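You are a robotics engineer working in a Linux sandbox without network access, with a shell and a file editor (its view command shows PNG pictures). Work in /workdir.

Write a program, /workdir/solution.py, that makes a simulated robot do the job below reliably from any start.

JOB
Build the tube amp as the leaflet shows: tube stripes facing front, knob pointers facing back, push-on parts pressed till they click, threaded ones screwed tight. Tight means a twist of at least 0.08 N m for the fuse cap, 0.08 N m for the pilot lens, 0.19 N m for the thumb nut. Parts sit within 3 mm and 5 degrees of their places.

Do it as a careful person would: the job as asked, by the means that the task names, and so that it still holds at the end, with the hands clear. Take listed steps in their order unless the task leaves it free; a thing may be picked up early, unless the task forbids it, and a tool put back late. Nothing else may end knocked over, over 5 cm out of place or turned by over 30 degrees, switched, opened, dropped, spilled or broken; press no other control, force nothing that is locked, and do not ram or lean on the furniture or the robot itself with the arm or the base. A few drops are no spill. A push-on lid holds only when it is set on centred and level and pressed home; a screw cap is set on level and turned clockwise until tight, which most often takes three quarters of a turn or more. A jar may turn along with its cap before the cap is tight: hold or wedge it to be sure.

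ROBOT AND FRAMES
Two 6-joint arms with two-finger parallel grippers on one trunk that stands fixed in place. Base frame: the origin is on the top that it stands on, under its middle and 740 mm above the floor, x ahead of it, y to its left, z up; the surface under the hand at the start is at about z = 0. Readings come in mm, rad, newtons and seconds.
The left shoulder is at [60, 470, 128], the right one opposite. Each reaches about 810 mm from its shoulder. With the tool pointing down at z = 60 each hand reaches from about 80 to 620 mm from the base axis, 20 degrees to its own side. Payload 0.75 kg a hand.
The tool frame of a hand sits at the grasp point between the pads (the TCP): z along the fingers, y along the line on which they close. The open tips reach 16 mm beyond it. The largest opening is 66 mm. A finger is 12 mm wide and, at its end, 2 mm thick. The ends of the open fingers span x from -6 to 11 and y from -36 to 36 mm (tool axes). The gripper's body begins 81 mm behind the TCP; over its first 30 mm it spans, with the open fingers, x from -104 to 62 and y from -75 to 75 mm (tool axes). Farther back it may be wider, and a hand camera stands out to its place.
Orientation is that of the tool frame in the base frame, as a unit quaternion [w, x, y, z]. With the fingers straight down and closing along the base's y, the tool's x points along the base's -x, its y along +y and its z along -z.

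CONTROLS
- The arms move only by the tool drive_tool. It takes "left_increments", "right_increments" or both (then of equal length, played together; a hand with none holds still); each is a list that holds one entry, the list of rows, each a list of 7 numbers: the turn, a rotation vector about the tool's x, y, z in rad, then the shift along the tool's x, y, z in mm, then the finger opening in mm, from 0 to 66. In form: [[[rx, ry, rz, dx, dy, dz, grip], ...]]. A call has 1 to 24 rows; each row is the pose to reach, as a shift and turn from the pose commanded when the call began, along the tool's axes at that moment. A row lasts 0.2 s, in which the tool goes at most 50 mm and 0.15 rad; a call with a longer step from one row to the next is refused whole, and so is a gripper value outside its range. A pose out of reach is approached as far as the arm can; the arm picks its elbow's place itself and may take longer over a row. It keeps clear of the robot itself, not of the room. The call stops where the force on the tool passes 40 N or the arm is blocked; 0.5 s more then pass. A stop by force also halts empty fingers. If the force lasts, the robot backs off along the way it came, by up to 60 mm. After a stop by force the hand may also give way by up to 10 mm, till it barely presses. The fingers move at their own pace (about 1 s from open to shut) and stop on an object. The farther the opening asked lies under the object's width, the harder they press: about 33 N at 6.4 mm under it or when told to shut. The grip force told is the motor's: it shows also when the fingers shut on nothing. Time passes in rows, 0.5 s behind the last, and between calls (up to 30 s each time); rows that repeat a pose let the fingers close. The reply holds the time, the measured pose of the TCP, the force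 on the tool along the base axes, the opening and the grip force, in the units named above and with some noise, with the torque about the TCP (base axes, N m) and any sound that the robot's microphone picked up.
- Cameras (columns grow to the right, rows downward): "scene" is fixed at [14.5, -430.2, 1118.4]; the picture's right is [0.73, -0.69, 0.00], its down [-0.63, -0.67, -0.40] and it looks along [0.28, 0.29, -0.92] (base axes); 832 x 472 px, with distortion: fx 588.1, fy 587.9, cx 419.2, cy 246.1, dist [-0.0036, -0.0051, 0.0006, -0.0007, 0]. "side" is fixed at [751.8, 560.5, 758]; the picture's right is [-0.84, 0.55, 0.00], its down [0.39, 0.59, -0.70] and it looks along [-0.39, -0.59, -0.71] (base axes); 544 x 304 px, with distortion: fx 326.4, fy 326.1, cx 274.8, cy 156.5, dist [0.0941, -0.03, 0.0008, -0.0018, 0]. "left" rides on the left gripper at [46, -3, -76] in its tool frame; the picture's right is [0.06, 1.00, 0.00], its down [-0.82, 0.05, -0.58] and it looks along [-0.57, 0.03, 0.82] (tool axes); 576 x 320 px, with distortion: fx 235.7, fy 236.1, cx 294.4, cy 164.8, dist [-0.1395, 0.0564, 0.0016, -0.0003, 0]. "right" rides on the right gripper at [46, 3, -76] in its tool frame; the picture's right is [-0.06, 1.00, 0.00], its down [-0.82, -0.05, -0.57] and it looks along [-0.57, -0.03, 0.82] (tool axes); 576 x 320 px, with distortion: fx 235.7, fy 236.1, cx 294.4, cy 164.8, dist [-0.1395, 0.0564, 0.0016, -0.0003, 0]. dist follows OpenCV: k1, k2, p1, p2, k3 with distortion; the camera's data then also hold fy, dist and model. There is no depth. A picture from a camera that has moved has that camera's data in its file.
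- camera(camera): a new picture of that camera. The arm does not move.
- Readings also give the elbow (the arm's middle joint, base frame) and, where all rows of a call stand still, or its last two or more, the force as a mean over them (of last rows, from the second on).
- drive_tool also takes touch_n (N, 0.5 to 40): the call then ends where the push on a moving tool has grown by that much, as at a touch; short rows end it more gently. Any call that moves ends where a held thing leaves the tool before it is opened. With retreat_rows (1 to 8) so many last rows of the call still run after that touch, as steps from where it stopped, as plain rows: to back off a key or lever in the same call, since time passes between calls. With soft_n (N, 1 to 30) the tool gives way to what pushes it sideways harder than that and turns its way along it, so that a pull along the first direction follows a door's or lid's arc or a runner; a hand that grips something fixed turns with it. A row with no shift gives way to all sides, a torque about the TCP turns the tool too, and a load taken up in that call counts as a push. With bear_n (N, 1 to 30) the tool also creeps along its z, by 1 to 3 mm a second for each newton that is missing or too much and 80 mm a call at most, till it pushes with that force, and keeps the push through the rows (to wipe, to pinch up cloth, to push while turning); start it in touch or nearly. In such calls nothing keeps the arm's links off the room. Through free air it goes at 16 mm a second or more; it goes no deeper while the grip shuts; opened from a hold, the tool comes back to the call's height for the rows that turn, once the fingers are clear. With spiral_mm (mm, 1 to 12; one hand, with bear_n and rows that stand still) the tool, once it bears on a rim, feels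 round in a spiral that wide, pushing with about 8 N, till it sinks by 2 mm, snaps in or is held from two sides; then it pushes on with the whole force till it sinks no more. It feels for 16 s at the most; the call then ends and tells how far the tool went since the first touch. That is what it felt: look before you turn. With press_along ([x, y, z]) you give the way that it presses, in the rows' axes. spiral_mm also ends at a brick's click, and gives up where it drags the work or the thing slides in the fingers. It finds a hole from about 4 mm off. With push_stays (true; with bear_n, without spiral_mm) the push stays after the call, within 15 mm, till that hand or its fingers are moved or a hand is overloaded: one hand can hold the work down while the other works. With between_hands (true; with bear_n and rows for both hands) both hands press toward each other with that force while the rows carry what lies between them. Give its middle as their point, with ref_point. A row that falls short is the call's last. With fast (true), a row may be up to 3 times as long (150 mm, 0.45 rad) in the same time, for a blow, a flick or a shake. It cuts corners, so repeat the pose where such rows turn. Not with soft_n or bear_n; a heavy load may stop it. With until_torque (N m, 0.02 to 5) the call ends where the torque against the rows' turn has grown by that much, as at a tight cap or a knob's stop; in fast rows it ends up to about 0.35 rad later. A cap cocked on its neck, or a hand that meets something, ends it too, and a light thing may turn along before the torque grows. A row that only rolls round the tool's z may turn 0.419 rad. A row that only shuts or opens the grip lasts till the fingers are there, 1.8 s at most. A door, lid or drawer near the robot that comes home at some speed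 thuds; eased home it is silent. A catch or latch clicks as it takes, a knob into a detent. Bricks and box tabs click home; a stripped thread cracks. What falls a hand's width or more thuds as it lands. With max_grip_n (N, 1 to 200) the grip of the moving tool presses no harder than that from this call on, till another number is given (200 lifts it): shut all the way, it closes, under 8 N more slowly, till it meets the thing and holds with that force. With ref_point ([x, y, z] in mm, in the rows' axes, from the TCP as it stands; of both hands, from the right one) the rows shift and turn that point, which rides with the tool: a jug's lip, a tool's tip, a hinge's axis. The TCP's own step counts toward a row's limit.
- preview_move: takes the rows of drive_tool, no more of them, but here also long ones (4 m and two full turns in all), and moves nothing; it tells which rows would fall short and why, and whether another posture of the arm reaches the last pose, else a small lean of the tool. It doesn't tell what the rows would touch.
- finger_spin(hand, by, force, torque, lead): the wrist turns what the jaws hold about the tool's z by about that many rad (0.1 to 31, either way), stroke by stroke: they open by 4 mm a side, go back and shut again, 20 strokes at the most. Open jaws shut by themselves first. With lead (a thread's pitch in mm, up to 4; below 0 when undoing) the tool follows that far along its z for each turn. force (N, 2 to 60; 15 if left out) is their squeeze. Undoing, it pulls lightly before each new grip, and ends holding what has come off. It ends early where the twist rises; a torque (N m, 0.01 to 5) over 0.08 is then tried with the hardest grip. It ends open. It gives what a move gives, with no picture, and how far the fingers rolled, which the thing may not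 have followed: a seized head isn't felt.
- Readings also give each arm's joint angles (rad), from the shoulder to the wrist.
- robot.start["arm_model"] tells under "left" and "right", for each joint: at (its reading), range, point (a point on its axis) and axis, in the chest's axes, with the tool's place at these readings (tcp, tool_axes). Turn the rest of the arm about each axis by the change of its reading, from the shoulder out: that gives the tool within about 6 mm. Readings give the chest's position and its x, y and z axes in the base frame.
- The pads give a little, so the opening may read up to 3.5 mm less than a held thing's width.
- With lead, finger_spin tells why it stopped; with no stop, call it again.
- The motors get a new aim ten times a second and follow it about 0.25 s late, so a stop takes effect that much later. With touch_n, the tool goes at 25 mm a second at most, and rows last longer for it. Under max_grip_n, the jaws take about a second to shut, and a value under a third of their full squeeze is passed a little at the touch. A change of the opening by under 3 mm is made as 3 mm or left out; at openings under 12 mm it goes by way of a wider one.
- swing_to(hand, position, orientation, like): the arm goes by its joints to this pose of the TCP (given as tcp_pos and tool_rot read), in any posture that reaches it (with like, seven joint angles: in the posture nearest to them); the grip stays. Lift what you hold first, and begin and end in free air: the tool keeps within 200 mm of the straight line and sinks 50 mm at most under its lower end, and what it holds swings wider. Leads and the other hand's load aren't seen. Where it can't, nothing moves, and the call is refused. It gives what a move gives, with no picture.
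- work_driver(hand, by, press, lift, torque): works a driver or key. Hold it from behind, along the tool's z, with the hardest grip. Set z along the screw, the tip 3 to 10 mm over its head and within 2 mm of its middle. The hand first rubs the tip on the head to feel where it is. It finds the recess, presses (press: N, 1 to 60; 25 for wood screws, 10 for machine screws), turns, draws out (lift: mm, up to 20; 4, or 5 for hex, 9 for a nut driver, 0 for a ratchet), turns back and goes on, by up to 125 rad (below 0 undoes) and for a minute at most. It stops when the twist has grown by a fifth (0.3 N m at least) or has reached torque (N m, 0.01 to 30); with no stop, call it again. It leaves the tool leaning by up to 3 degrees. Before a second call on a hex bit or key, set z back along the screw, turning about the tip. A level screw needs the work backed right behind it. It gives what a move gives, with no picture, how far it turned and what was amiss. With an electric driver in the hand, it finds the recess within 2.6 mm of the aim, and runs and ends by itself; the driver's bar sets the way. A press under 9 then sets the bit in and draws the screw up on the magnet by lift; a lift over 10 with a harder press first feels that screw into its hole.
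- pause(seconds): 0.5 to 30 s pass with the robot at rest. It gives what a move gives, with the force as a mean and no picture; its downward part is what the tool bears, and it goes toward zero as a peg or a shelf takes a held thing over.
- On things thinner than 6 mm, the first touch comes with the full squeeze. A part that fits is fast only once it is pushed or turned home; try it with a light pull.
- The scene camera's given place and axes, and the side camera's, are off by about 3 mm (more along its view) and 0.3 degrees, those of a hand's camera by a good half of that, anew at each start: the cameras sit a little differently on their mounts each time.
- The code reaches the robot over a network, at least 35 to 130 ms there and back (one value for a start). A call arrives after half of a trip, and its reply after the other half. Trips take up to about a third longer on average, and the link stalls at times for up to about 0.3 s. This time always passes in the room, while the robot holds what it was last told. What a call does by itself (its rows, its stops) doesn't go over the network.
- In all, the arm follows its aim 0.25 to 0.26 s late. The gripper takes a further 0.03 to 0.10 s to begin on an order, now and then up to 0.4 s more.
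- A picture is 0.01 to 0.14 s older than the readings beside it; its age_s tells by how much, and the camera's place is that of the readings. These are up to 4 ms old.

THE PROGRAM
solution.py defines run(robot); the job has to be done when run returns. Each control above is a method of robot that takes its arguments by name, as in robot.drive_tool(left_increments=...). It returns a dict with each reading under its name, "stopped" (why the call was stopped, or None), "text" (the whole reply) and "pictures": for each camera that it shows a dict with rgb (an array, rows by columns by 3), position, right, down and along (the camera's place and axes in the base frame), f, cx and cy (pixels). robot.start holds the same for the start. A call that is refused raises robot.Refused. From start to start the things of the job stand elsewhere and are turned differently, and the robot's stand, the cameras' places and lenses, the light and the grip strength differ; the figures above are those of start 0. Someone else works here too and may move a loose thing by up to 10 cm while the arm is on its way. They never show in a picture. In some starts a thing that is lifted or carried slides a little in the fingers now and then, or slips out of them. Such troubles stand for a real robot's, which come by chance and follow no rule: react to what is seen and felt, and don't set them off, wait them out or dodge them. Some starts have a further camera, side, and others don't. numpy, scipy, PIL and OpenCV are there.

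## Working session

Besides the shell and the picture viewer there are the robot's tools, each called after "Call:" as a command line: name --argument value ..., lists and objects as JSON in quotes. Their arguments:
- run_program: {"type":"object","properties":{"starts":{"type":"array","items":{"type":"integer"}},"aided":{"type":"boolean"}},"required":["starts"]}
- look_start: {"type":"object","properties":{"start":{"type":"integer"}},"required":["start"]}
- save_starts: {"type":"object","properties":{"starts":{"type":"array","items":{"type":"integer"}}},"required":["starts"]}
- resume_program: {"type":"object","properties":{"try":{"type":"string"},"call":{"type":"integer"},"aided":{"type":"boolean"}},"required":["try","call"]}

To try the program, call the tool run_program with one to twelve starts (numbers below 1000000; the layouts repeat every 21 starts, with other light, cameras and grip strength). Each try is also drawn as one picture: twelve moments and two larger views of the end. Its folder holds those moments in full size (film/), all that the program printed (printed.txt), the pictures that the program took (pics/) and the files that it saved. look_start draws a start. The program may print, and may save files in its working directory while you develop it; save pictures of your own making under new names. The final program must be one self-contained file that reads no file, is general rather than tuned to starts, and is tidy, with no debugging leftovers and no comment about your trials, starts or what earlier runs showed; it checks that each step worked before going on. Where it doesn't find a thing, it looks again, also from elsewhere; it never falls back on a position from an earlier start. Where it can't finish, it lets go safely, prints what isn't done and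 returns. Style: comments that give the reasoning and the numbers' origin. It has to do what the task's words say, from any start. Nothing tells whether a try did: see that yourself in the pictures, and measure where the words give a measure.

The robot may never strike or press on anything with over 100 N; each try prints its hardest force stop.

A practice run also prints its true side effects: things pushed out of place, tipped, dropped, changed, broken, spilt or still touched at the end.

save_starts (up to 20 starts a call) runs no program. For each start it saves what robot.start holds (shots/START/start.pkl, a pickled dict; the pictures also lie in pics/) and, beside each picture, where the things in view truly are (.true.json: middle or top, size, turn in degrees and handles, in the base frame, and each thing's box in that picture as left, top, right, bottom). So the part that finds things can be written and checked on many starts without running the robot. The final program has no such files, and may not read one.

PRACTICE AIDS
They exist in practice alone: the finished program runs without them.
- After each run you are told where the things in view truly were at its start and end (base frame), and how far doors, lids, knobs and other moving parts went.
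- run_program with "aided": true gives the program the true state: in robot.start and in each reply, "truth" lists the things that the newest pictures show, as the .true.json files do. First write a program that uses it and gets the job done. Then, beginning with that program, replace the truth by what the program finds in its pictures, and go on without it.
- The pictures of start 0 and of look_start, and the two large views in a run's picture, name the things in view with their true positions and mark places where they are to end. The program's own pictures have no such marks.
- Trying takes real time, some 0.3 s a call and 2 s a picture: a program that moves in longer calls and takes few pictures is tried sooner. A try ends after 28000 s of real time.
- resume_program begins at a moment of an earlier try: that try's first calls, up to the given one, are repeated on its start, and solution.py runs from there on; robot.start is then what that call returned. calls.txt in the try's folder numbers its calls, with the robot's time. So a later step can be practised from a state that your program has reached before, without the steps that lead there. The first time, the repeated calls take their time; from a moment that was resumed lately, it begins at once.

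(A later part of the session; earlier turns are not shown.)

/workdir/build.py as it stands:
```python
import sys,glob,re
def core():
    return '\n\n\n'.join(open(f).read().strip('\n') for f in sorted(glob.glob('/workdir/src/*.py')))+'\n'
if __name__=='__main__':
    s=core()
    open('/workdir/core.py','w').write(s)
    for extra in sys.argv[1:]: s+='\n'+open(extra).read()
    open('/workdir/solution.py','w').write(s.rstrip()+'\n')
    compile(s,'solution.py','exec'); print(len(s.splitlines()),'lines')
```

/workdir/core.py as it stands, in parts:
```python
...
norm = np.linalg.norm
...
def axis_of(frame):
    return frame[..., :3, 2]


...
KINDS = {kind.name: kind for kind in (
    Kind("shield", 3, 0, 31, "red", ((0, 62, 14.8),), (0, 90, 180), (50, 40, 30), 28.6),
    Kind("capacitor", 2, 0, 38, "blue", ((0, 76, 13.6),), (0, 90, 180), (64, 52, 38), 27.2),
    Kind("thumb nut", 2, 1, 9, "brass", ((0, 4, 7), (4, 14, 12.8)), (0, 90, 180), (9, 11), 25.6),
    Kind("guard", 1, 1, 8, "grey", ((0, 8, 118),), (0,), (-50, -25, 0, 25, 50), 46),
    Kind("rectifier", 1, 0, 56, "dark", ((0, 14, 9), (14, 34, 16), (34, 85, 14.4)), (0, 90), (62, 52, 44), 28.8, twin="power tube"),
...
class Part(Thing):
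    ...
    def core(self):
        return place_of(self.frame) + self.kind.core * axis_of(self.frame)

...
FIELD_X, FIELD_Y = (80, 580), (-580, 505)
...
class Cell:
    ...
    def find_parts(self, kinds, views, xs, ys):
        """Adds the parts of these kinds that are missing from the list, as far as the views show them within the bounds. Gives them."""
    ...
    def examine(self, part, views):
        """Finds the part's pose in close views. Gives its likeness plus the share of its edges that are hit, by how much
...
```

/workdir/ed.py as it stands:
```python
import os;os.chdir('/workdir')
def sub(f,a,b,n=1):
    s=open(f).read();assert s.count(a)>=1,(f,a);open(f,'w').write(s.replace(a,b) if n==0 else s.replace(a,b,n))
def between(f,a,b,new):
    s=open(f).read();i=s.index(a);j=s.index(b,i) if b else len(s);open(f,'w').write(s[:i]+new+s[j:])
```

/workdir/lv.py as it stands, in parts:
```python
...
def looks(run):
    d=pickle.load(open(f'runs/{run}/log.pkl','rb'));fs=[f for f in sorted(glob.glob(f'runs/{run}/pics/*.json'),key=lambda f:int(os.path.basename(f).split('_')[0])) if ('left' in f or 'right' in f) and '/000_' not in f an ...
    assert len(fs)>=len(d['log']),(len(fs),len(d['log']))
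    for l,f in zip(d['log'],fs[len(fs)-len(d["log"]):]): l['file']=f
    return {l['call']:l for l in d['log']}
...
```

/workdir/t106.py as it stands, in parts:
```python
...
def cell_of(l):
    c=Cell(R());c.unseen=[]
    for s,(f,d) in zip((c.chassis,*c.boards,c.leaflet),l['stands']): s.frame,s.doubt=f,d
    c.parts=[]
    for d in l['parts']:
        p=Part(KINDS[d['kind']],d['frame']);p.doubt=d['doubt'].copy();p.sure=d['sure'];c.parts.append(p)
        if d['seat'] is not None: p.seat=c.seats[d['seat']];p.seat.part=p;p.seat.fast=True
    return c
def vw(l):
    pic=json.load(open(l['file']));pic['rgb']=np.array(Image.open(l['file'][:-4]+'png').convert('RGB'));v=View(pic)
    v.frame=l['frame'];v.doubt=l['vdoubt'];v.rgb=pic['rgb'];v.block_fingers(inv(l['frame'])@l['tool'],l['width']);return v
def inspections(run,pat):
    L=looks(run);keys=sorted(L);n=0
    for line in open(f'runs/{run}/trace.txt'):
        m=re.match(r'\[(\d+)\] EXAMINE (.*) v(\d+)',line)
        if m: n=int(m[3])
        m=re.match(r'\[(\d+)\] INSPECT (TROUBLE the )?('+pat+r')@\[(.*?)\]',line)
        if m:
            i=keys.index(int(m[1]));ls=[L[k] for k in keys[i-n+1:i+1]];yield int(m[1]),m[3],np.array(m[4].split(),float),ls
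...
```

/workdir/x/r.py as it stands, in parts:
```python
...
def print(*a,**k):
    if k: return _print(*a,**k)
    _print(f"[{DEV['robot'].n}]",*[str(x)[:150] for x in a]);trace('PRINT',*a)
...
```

```bash
cd /workdir && cat > t109.py <<'E'
from t106 import *
import core
L=looks('044_start210');keys=sorted(L)
for rests in ((0,90),(0,70,90,110)):
  KINDS['power tube'].rests=rests;print(rests)
  for a,b in ((1571,1585),(1921,1937),(1955,2017)):
    ls=[L[k] for k in keys if a<=k<=b];c=cell_of(ls[-1]);V=[vw(l) for l in ls];t=time.time()
    f=c.find_parts([KINDS['power tube']],V,*(((150,410),(100,360)) if b<2000 else (FIELD_X,FIELD_Y)));print(' find',b,len(V),[(p.core.round(),axis_of(p.frame).round(2)) for p in f],round(time.time()-t,1))
  for call,name,at,ls in inspections('044_start210','power tube'):
    if call not in(1595,1605,1692,1699,1946,1954,2026,2036): continue
    V=[vw(l) for l in ls];c=cell_of(ls[0]);p=min([p for p in c.parts if p.kind.name==name],key=lambda p:norm(p.core-at));a=p.core;t=time.time()
    s=[c.examine(p,V[:n])[0] for n in range(2,len(V)+1)];print(' ',call,a.round(),np.round(s,2),p.core.round(),axis_of(p.frame).round(2),round(time.time()-t,1),flush=True)
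E
python3 t109.py
```

```text
(0, 90)
 find 1585 5 [(array([288., 205.,  80.]), array([-0.04, -0.08,  1.  ]))] 1.6
 find 1937 6 [(array([276., 201.,  65.]), array([0.03, 0.02, 1.  ]))] 1.6
 find 2017 26 [(array([276., 199.,  64.]), array([ 0.01, -0.01,  1.  ]))] 5.3
  1595 [283. 255.  68.] [1.3  1.27] [283. 256.  69.] [0.04 0.01 1.  ] 1.2
  1605 [307. 233.  64.] [0.76 0.67] [308. 229.  21.] [ 0.98  0.19 -0.09] 2.2
  1692 [305. 221.  71.] [0.62 0.65] [318. 219.  23.] [-0.    1.   -0.05] 1.6
  1699 [304. 220.  72.] [0.77 0.61] [308. 230.  30.] [-0.44 -0.88  0.18] 1.7
  1946 [307. 245.  65.] [0.65 0.72] [327. 281.  23.] [ 0.47  0.88 -0.07] 1.6
  1954 [323. 289.  27.] [0.86 0.76] [324. 282.  24.] [ 0.6   0.79 -0.08] 1.9
  2026 [302. 259.  67.] [0.65 0.76] [320. 285.  30.] [-0.55 -0.83  0.02] 2.0
  2036 [300. 261.  66.] [0.73 0.67] [302. 268.  31.] [0.29 0.95 0.11] 1.3
(0, 70, 90, 110)
 find 1585 5 [(array([307., 228.,  32.]), array([ 0.58,  0.7 , -0.42]))] 2.3
 find 1937 6 [(array([300., 227.,  31.]), array([ 0.61,  0.74, -0.28]))] 2.7
 find 2017 26 [(array([276., 199.,  68.]), array([-0.  , -0.02,  1.  ]))] 7.1
  1595 [283. 255.  68.] [1.21 1.21] [284. 256.  70.] [0.04 0.01 1.  ] 1.4
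  1605 [307. 233.  64.] [1.   1.08] [305. 224.  30.] [ 0.6   0.69 -0.4 ] 2.4
  1692 [305. 221.  71.] [1.11 1.15] [307. 225.  31.] [ 0.62  0.69 -0.37] 2.0
  1699 [304. 220.  72.] [1.07 1.2 ] [306. 225.  30.] [ 0.61  0.7  -0.38] 2.5
  1946 [307. 245.  65.] [0.75 0.79] [295. 257.  39.] [ 0.62  0.73 -0.3 ] 2.0
  1954 [323. 289.  27.] [1.06 1.1 ] [323. 286.  28.] [ 0.7   0.66 -0.27] 2.6
  2026 [302. 259.  67.] [0.78 0.74] [299. 252.  36.] [-0.46 -0.85  0.27] 2.4
  2036 [300. 261.  66.] [0.8  1.08] [322. 286.  28.] [ 0.69  0.66 -0.28] 2.7
```

```bash
cd /workdir && ls && wc -l src/*.py && cat src/e_things.py
```

```text
ba.py
ba2.py
body.py
build.py
cal.pkl
cal2.pkl
cam0.py
chassis_p.pkl
core.py
cv.py
dv.py
ed.py
em.py
fake.py
go.sh
iv.py
kin0.py
lib0.py
lv.py
old
pics
poses.pkl
pr.sh
runs
sheet.py
shots
show.py
sm.sh
solution.py
src
start0
sv.py
sv2.py
sva.py
t1.py
t10.py
t100.py
t101.py
t102.py
t103.py
t104.py
t105.py
t106.py
t107.py
t108.py
t109.py
t11.py
t12.py
t13.py
t14.py
t15.py
t16.py
t17.py
t18.py
t19.py
t2.py
t20.py
t21.py
t22.py
t23.py
t24.py
t25.py
t26.py
t27.py
t28.py
t29.py
t3.py
t30.py
t31.py
t32.py
t33.py
t34.py
t35.py
t36.py
t37.py
t38.py
t39.py
t4.py
t40.py
t41.py
t42.py
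t43.py
t44.py
t45.py
t46.py
t47.py
t48.py
t49.py
t5.py
t50.py
t51.py
t52.py
t53.py
t54.py
t55.py
t56.py
t57.py
t58.py
t59.py
t6.py
t60.py
t61.py
t62.py
t63.py
t64.py
t65.py
t66.py
t67.py
t68.py
t69.py
t7.py
t70.py
t71.py
t72.py
t73.py
t74.py
t75.py
t76.py
t77.py
t78.py
t79.py
t8.py
t80.py
t81.py
t82.py
t83.py
t84.py
t85.py
t86.py
t87.py
t88.py
t89.py
t9.py
t90.py
t91.py
t92.py
t93.py
t94.py
t95.py
t96.py
t97.py
t98.py
t99.py
tb.py
tr.sh
tt.py
v
x
   167 src/a_geometry.py
    91 src/b_body.py
   250 src/c_view.py
   193 src/d_shapes.py
   186 src/e_arm.py
   334 src/e_things.py
   458 src/f_cell.py
   231 src/g_plan.py
   222 src/h_hands.py
   209 src/i_job.py
  2341 total


# ------------------------------------------------------------------------------------------------
# Things: finding them in pictures and keeping track of them
# ------------------------------------------------------------------------------------------------

MODEL_ERROR = spread(0.3, 0.15)  # edges are never quite where a model has them
SIZE_ERROR = 0.015  # blur makes dark things look smaller and light ones larger, and so misleads on their distance
FAINT_MARK, CLEAR_MARK = 0.35, 0.6  # seen from in front a mark scores 0.65 to 0.8; seen from the side it scores less and misleads


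def grid(xs, ys, step):
    """Rows and columns of points on the table."""
    return np.stack(np.meshgrid(np.arange(xs[0], xs[1] + 1e-6, step), np.arange(ys[0], ys[1] + 1e-6, step), [0.0]), -1)[:, :, 0]


class Thing:
    """Something rigid, with its pose and the covariance of that pose's twist."""

    def __init__(self, shape, body, frame=None, doubt=None):
        self.shape, self.body, self.frame, self.doubt = shape, body, frame, doubt

    def solids(self):
        return [] if self.frame is None else [solid.moved(self.frame) for solid in self.body]

    def refine(self, view, solids, view_doubt=None):
        """A Kalman update from one picture. Gives the share of the thing's marks that were hit, or None if it isn't in view."""
        lever = carried(place_of(self.frame) - view.eye)
        outer = lever @ (view.doubt if view_doubt is None else view_doubt) @ lever.T + MODEL_ERROR
        sight = np.r_[0, 0, 0, place_of(self.frame) - view.eye]
        outer += np.outer(sight, sight) * SIZE_ERROR ** 2
        prior = 2 * (self.doubt + outer)
        found = fit(view, self.shape, self.frame, prior, solids)
        if found is not None and found.share >= 0.5:
            twist, noise = found.alone(self.frame, prior)
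            gain = self.doubt @ inv(self.doubt + noise + outer)
            self.frame, self.doubt = nudged(self.frame, gain @ twist), (np.eye(6) - gain) @ self.doubt
        return found and found.share


class Stand(Thing):
    """The chassis, a board or the leaflet: it stands flat on the table and may slide when it is pushed."""

    def covers(self, points):
        """Whether these points lie over or under its body."""
        return self.solids()[0].distance(points * [1, 1, 0] + BOARD_TOP / 2 * Z) < 0

    def search(self, views, xs, ys, yaws=(0, 360)):
        """Tries every place and turn within these bounds, then the best ones more finely."""
        def best(places, yaws, blur):
            results = []
            for yaw in yaws:
                scores = evidence(views, self.shape, pose(places) @ turn(Z, yaw), np.ones((len(views), len(places))), blur)
                results.append((scores.max(), yaw, places[scores.argmax()]))
            return sorted(results, key=lambda result: -result[0])

        rough, near = best(grid(xs, ys, 8).reshape(-1, 3), rad(np.arange(*yaws, 4)), 2.0), grid((-8, 8), (-8, 8), 2).reshape(-1, 3)
        score, yaw, place = max((best(place + near, yaw + rad(np.arange(-3, 3.1)), 1.0)[0] for _, yaw, place in rough[:8]),
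                                key=lambda result: result[0])
        self.frame, self.doubt = pose(place) @ turn(Z, yaw), spread((0.02, 0.02, 1.5), (6, 6, 0.1))
        return score


@dataclass(eq=False)
class Kind:
    name: str
    count: int
    board: int  # on which of the two it is laid out
    core: float  # the height of a point deep in the part ...
    paint: str  # ... that shows this paint from every side
    sections: tuple  # its bulk as cylinders: z from, z to, radius
    rests: tuple  # the angles of its axis from the vertical at which it can lie
    grips: tuple  # where along it the fingers may take it
    width: float  # between the fingers
    clutter: float = 0.96  # the most that rings, shadows and glints score as this part in close pictures
    twin: str = ""  # what it may be taken for from afar

    def __post_init__(self):
        self.shape = SHAPES[self.name]
        self.round = isinstance(self.shape, Turned)
        self.body = [cylinder(0, 0, (low, high), radius) for low, high, radius in self.sections] if self.round else [GUARD_BODY]
        self.height = self.sections[-1][1]
        self.marked = self.round and self.shape.mark is not None
        self.size = max(self.core, self.height - self.core, self.sections[-1][2])
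        # Spheres that fill it: rows of x, y, z and radius.
        if self.round:
            rows = []
            for low, high, radius in self.sections:
                small = min(radius, (high - low) / 2)
                around = np.unique((ring(0, 0, 0, radius - small, count=8)[:, :2]).round(3), axis=0)
                rows += [(*at, z, small) for z in np.linspace(low + small, high - small, int((high - low - 1) / small)) for at in around]
            self.spheres = np.array(rows)
        else:
            self.spheres = np.array([(x, y, 4, 4) for x in np.linspace(-114, 114, 20) for y in (-19, 0, 19)])
        # The tool's poses on it, by grip and by spin about its axis. A grip is a place on the part, a lean of the
        # hand about the line on which the fingers close, and a depth between the fingers.
        places = [h * Z for h in self.grips] if self.round else [(x, 0, 4) for x in self.grips]
        ways = list(itertools.product(places, range(-150, 151, 15)))
        if self.round and self.height < 40:  # where a small part stands on its head, the tips must stay off the table
            ways += itertools.product([(self.height - 11) * Z], range(135, 226, 15))
        grips = np.array([pose(place) @ turn(Y, rad(lean)) @ HAND_DOWN @ shift(-PAD, 0, -depth) for place, lean in ways for depth in (5, 10)])
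        self.opening, self.spins = self.width + 10, 36 if self.round else 2
        hand = hand_spheres(self.opening)
        grips = grips[clearance(self.body, apply(grips, hand[:, :3]), hand[:, 3]) > 2.5]
        self.grasps = self.spun(np.arange(self.spins)) @ grips[:, None]

    def spun(self, steps):
        return turn(Z, steps * 2 * np.pi / self.spins)

    def fits_among(self, solids, frames, slack):
        """Whether a part in these poses is clear of the solids."""
        return clearance(solids, apply(frames, self.spheres[:, :3]), self.spheres[:, 3]) > -slack

    def rest_height(self, pitch):
        """How high the core is when the part rests on a flat top at this angle."""
        return max((self.core - z) * np.cos(pitch) + radius * np.sin(pitch) for low, high, radius in self.sections for z in (low, high))


# In the order of the search: what is told apart most easily comes first and then stands in the way of mistakes.
ANY_WAY = (0, 60, 90, 120, 150, 180)
KINDS = {kind.name: kind for kind in (
    Kind("shield", 3, 0, 31, "red", ((0, 62, 14.8),), (0, 90, 180), (50, 40, 30), 28.6),
    Kind("capacitor", 2, 0, 38, "blue", ((0, 76, 13.6),), (0, 90, 180), (64, 52, 38), 27.2),
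    Kind("thumb nut", 2, 1, 9, "brass", ((0, 4, 7), (4, 14, 12.8)), (0, 90, 180), (9, 11), 25.6),
    Kind("guard", 1, 1, 8, "grey", ((0, 8, 118),), (0,), (-50, -25, 0, 25, 50), 46),
    Kind("rectifier", 1, 0, 56, "dark", ((0, 14, 9), (14, 34, 16), (34, 85, 14.4)), (0, 90), (62, 52, 44), 28.8, twin="power tube"),
    Kind("power tube", 2, 0, 60, "dark", ((0, 14, 9), (14, 34, 16), (34, 93, 14.4)), (0, 90), (70, 58, 44), 28.8, twin="rectifier"),
    Kind("small tube", 3, 0, 46, "grey", ((0, 7, 6), (7, 55, 10.5)), (0, 90), (38, 30), 21),
    Kind("knob", 3, 1, 11, "grey", ((0, 18, 11.5),), (0, 95, 180), (9, 12), 21.4, clutter=1.2),
    Kind("pilot lens", 1, 1, 15, "green", ((0, 7, 6), (7, 18, 11.7), (18, 24.6, 5)), ANY_WAY, (12.5,), 23.4, 0.88, "fuse cap"),
    Kind("fuse cap", 1, 1, 28, "grey", ((0, 21.3, 3), (21.3, 35, 12.1)), ANY_WAY[1:], (28,), 24.2, twin="pilot lens"),
)}


class Part(Thing):
    def __init__(self, kind, frame):
        super().__init__(kind.shape, kind.body, frame, spread(4, 2))
        self.kind = kind
        self.sure = False  # whether close pictures have shown that it is of this kind ...
        self.checked = False  # ... and, since the last trouble, where it is
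        self.hold = None  # its pose in the tool's frame while it is held
        self.seat = None  # where it has been set in on the chassis
        self.origin = None  # the seat or place that it was last taken from

    @property
    def core(self):
        return place_of(self.frame) + self.kind.core * axis_of(self.frame)

    @property
    def oriented(self):
        """Whether its turn about its axis is known, as far as that matters."""
        return not self.kind.marked or isinstance(self.shape, Marked)

    @property
    def load(self):
        """Its spheres in the axes of the tool that holds it."""
        return np.c_[apply(self.hold, self.kind.spheres[:, :3]), self.kind.spheres[:, 3]]

    def refine(self, view, solids, view_doubt=None):
        """Only the mark tells how a round part is turned about its axis; without it the fit drifts round by degrees."""
        before, share = self.frame, super().refine(view, solids, view_doubt)
        if isinstance(self.shape, Marked) and not self.shape.shows(apply(inv(before), [view.eye])[0]):
            self.frame = self.frame @ turn(Z, -yaw_of(inv(before) @ self.frame))
        return share

    def taken_for(self, kind):
        """A part of another kind in its place."""
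        return Part(kind, self.frame @ shift(z=self.kind.core - kind.core))

    def straighten(self):
        """What stands or lies nearly straight does so exactly: the table tells that better than the pictures."""
        axis = axis_of(self.frame)
        for rest in (Z, -Z, unit(axis * [1, 1, 0])):
            if angle_between(axis, rest) < rad(4):
                self.frame = aligned(self.frame @ shift(z=self.kind.core), rest) @ shift(z=-self.kind.core)

    def move(self, frame):
        turned = np.kron(np.eye(2), frame[:3, :3] @ self.frame[:3, :3].T)
        self.frame, self.doubt = frame, turned @ self.doubt @ turned.T

    def loosen(self, degrees, mm, frame=None):
        """Allows for a turn and a shift that no picture has shown yet: about the core, or along the axes of a frame."""
        frame = pose(self.core) if frame is None else frame
        lever = carried(place_of(self.frame - frame)) @ np.kron(np.eye(2), frame[:3, :3])
        self.doubt = self.doubt + lever @ spread(degrees, mm) @ lever.T

    def find_mark(self, views, solids):
        """Turns the pose about the part's axis till the stripe or pointer meets the pictures'. Gives how well it does, up to 1."""
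        shape = self.kind.shape
        frames = self.frame @ turn(Z, rad(np.arange(0, 360, 2)))
        total, count = 0, 0.3
        for view in views:
            uv, across = view.normals(shape.mark, inv(frames) @ view.frame)
            seen = shape.facing_mark(apply(inv(frames), [view.eye])[:, 0]) > 0.3
            seen &= view.sees(apply(frames, shape.mark[:, :3]), solids).all(1)
            # Both of its edges must be there, for one alone may be a highlight's.
            total += seen * view.agreement(view.slopes(0.8), uv, across, shape.mark[:, 6]).reshape(len(frames), 2, -1).mean(2).min(1)
            count += seen
        best = np.argmax(total / count)
        if (total / count)[best] > FAINT_MARK:
            self.frame, self.shape = frames[best], Marked(shape)
            self.doubt[:3, :3] += np.outer(axis_of(self.frame), axis_of(self.frame)) * rad(3) ** 2
        return (total / count)[best]

    def match(self, views, solids):
        """Fits the part and its mark to close views. Gives the share of its edges that are hit, and how clearly the mark shows."""
        self.shape = self.kind.shape
        share = np.median([self.refine(view, solids) or 0 for view in views])
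        mark = self.find_mark(views, solids) if self.kind.marked else 1
        if isinstance(self.shape, Marked):
            for view in views:
                self.refine(view, solids)
        return share, mark


@dataclass(eq=False)
class Seat:
    """Where a part is to go: a socket of the chassis, a ring of a board, or just a place on the table."""
    kind: Kind
    stand: Stand
    spot: np.ndarray  # the part's pose in the stand's frame once it is home
    rims: tuple = ()  # how high above home it is where it has to get past an edge, from the top down
    play: float = 0.0  # how high it stays till it is pressed or screwed home
    threaded: bool = False
    part: Part = None
    fast: bool = False

    @property
    def depth(self):
        return max(self.rims, default=0)

    @property
    def filled(self):
        return self.part is not None and self.part.seat is self

    @property
    def frame(self):
        return self.spot if self.stand is None else self.stand.frame @ self.spot

    def holds(self, frames):
        """Whether a part in these poses stands in it, if only loosely."""
        x, y, z = np.moveaxis(place_of(inv(self.frame) @ frames), -1, 0)
        return (np.hypot(x, y) < 6) & (z > -6) & (z < self.depth + 4) & (axis_of(frames)[..., 2] > 0.85)


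def chassis_seats(chassis):
    """The leaflet's steps 2 to 9, in its order. Heights are those of the part's lower end: at home, and at each edge that it must get past."""
    rows = [("fuse cap", [FUSE_AT], 57.7, [FUSE_TOP], 4, True),
            ("pilot lens", [LENS_AT], 59, [LENS_TOP], 4, True),
            ("knob", KNOBS_AT, 59, [SHAFT_TOP], 1, False),
            ("small tube", SMALL_AT, 58.5, [SMALL_TOP], 1, False),
            ("shield", SMALL_AT, 56, [110, SMALL_TOP], 2, False),
            ("capacitor", CLAMPS_AT, 56, [CLAMP_TOP], 1, False),
            ("power tube", OCTALS_AT[:2], 57, [OCTAL_TOP], 1, False),
            ("rectifier", OCTALS_AT[2:], 57, [OCTAL_TOP], 1, False),
            ("guard", [(0, 0)], POST_TOP, [STUD_TOP], 0, False),
            ("thumb nut", POSTS_AT, 168, [STUD_TOP], 4, True)]
    return [Seat(KINDS[name], chassis, shift(*at, home), tuple(np.subtract(rims, home)), play, threaded)
            for name, places, home, rims, play, threaded in rows for at in places]


def evidence(views, shape, frames, weights, blur):
    """The likeness over all views. A view counts by its weight; what few views show counts less."""
    total, count = np.zeros(len(frames)), np.full(len(frames), 0.3)
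    for view, weight in zip(views, weights):
        some = weight > 0
        if some.any():
            score, share = likeness(view, shape, frames[some], blur)
            total[some] += weight[some] * share * score
            count[some] += weight[some] * share
    return total / count


def view_weights(views, points, solids):
    """How much each view tells about each point: nothing if it is hidden or far, and less from beyond 300 mm."""
    big, weights = [solid for solid in solids if solid.half.min() > 12], []
    for view in views:
        weight = np.minimum(300 / norm(points - view.eye, axis=-1), 1) ** 2
        weight[weight < 0.45] = 0
        weight[weight > 0] *= view.sees(points[weight > 0], big)
        weights.append(weight)
    return np.array(weights)


def promising(kind, views, cores, weights):
    """How promising each place for a core is: all views should show its paint there, among edges of every direction."""
    total = 0
    for view, weight in zip(views, weights):
        slopes, scale = view.slopes(1.3).astype(np.float32), min(0.5 * kind.size, 12) * view.focal[0] / 300
        xx, xy, yy = (cv2.GaussianBlur(slopes[..., i] * slopes[..., j], (0, 0), scale) for i, j in ((0, 0), (0, 1), (1, 1)))
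        corner = np.sqrt(np.maximum(xx + yy - (kind.size < 30) * np.hypot(xx - yy, 2 * xy), 0))  # a long part's edges are parallel
        painted = cv2.GaussianBlur((view.paints >> PAINTS.index(kind.paint) & 1).astype(np.float32), (0, 0), 2)
        total = total + weight * view.lookup(corner * (0.15 + painted ** 2), view.project(cores))
    return total / (weights.sum(0) + 0.5)


def seek(kind, views, places, weights, solids, sockets, guesses, random):
    """Seeks parts of a kind that rest on a grid of places or near one of the guessed poses. They are clear of the solids,
    or stand in one of the sockets. The weights are those of view_weights for the places. Gives scores and poses, the best first."""
    to_origin = shift(z=-kind.core)
    heights = np.array([kind.rest_height(pitch) for pitch in rad(kind.rests)])
    starts = [(frame @ inv(to_origin), view_weights(views, apply(frame, [kind.core * Z]), solids)[:, 0]) for frame in guesses]
    for pitch, height, promise in zip(rad(kind.rests), heights, promising(kind, views, places + heights[:, None, None, None] * Z, weights[:, None])):
        cores = places + height * Z
        promise[promise > 0] *= clearance(solids, cores[promise > 0][:, None], 0) > 3
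        promise *= promise >= 0.6 * cv2.dilate(promise, np.ones((9, 9)))  # so that one bold thing can't take all tries
        best = np.unravel_index(np.argsort(-promise, None)[:min(int(6000 / kind.size), np.count_nonzero(promise))], promise.shape)
        turns = 1 if kind.round and np.sin(pitch) < 0.01 else int(kind.size)
        frames = (pose(cores[best][:, None]) @ turn(Z, np.arange(turns) * 2 * np.pi / turns) @ turn(Y, pitch)).reshape(-1, 4, 4)
        tried = np.repeat(weights[:, best[0], best[1]], turns, 1)
        scores = evidence(views, kind.shape, frames @ to_origin, tried, 2.0)
        left = kind.fits_among(solids, frames @ to_origin, 6 if kind.round else 30)
        for _ in range(4 + 3 * kind.count):
            if left.any():
                i = np.flatnonzero(left)[scores[left].argmax()]
                starts.append((frames[i], tried[:, i]))
                left &= (norm(place_of(frames) - place_of(frames[i]), axis=1) > 12) | (axis_of(frames) @ axis_of(frames[i]) < 0)
    if not starts:
        return []

    # Each start climbs by random steps that get smaller.
    frames, weights = (np.array(column) for column in zip(*starts))
    for step, blur in ((2.0, 2.0), (2.0, 2.0), (1.5, 2.0), (1.5, 1.3), (1.0, 1.3), (0.7, 1.0), (0.4, 1.0)):
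        twists = random.normal(0, step * np.r_[np.array([0.7, 0.7, 1]) / kind.size, 1, 1, 0.7], (len(frames), 40, 6))
        # Along its length a long part looks much the same, the guard even from stripe to stripe.
        twists[:, 20:, 3:] += frames[:, None, :3, 2 * kind.round] * random.normal(0, step * kind.size / 12, (len(frames), 20, 1))
        twists[:, 0] = 0
        tried = nudged(frames[:, None], twists)
        scores = evidence(views, kind.shape, tried.reshape(-1, 4, 4) @ to_origin, np.repeat(weights.T, 40, 1), blur).reshape(-1, 40)
        scores -= ~np.any([kind.fits_among(solids, tried @ to_origin, 4)] + [seat.holds(tried @ to_origin) for seat in sockets], 0)
        frames, scores = tried[np.arange(len(frames)), scores.argmax(1)], scores.max(1)
    return [(scores[i], frames[i] @ to_origin) for i in np.argsort(-scores)]
```

```bash
cd /workdir && cat > /tmp/e.py <<'EOF'
import sys; sys.path.insert(0,'/workdir')
from ed import *
f='src/e_things.py'
sub(f,'ANY_WAY = (0, 60, 90, 120, 150, 180)\n','ANY_WAY = (0, 60, 90, 120, 150, 180)\nLEANING = (0, 70, 90, 110)  # a long part that has toppled may lean on a ring with either end\n')
sub(f,'(34, 85, 14.4)), (0, 90), ','(34, 85, 14.4)), LEANING, ')
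sub(f,'(34, 93, 14.4)), (0, 90), ','(34, 93, 14.4)), LEANING, ')
sub(f,'(7, 55, 10.5)), (0, 90), ','(7, 55, 10.5)), LEANING, ')
EOF
python3 /tmp/e.py && python3 build.py && cat t109.py | head -60 && time python3 fake.py 119 2>&1 | tail -30
```

```text
2340 lines
from t106 import *
import core
L=looks('044_start210');keys=sorted(L)
for rests in ((0,90),(0,70,90,110)):
  KINDS['power tube'].rests=rests;print(rests)
  for a,b in ((1571,1585),(1921,1937),(1955,2017)):
    ls=[L[k] for k in keys if a<=k<=b];c=cell_of(ls[-1]);V=[vw(l) for l in ls];t=time.time()
    f=c.find_parts([KINDS['power tube']],V,*(((150,410),(100,360)) if b<2000 else (FIELD_X,FIELD_Y)));print(' find',b,len(V),[(p.core.round(),axis_of(p.frame).round(2)) for p in f],round(time.time()-t,1))
  for call,name,at,ls in inspections('044_start210','power tube'):
    if call not in(1595,1605,1692,1699,1946,1954,2026,2036): continue
    V=[vw(l) for l in ls];c=cell_of(ls[0]);p=min([p for p in c.parts if p.kind.name==name],key=lambda p:norm(p.core-at));a=p.core;t=time.time()
    s=[c.examine(p,V[:n])[0] for n in range(2,len(V)+1)];print(' ',call,a.round(),np.round(s,2),p.core.round(),axis_of(p.frame).round(2),round(time.time()-t,1),flush=True)
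119
   74s calls 768 rows 5806 pics 176
real	1m14.759s
user	1m14.367s
sys	0m0.504s
```

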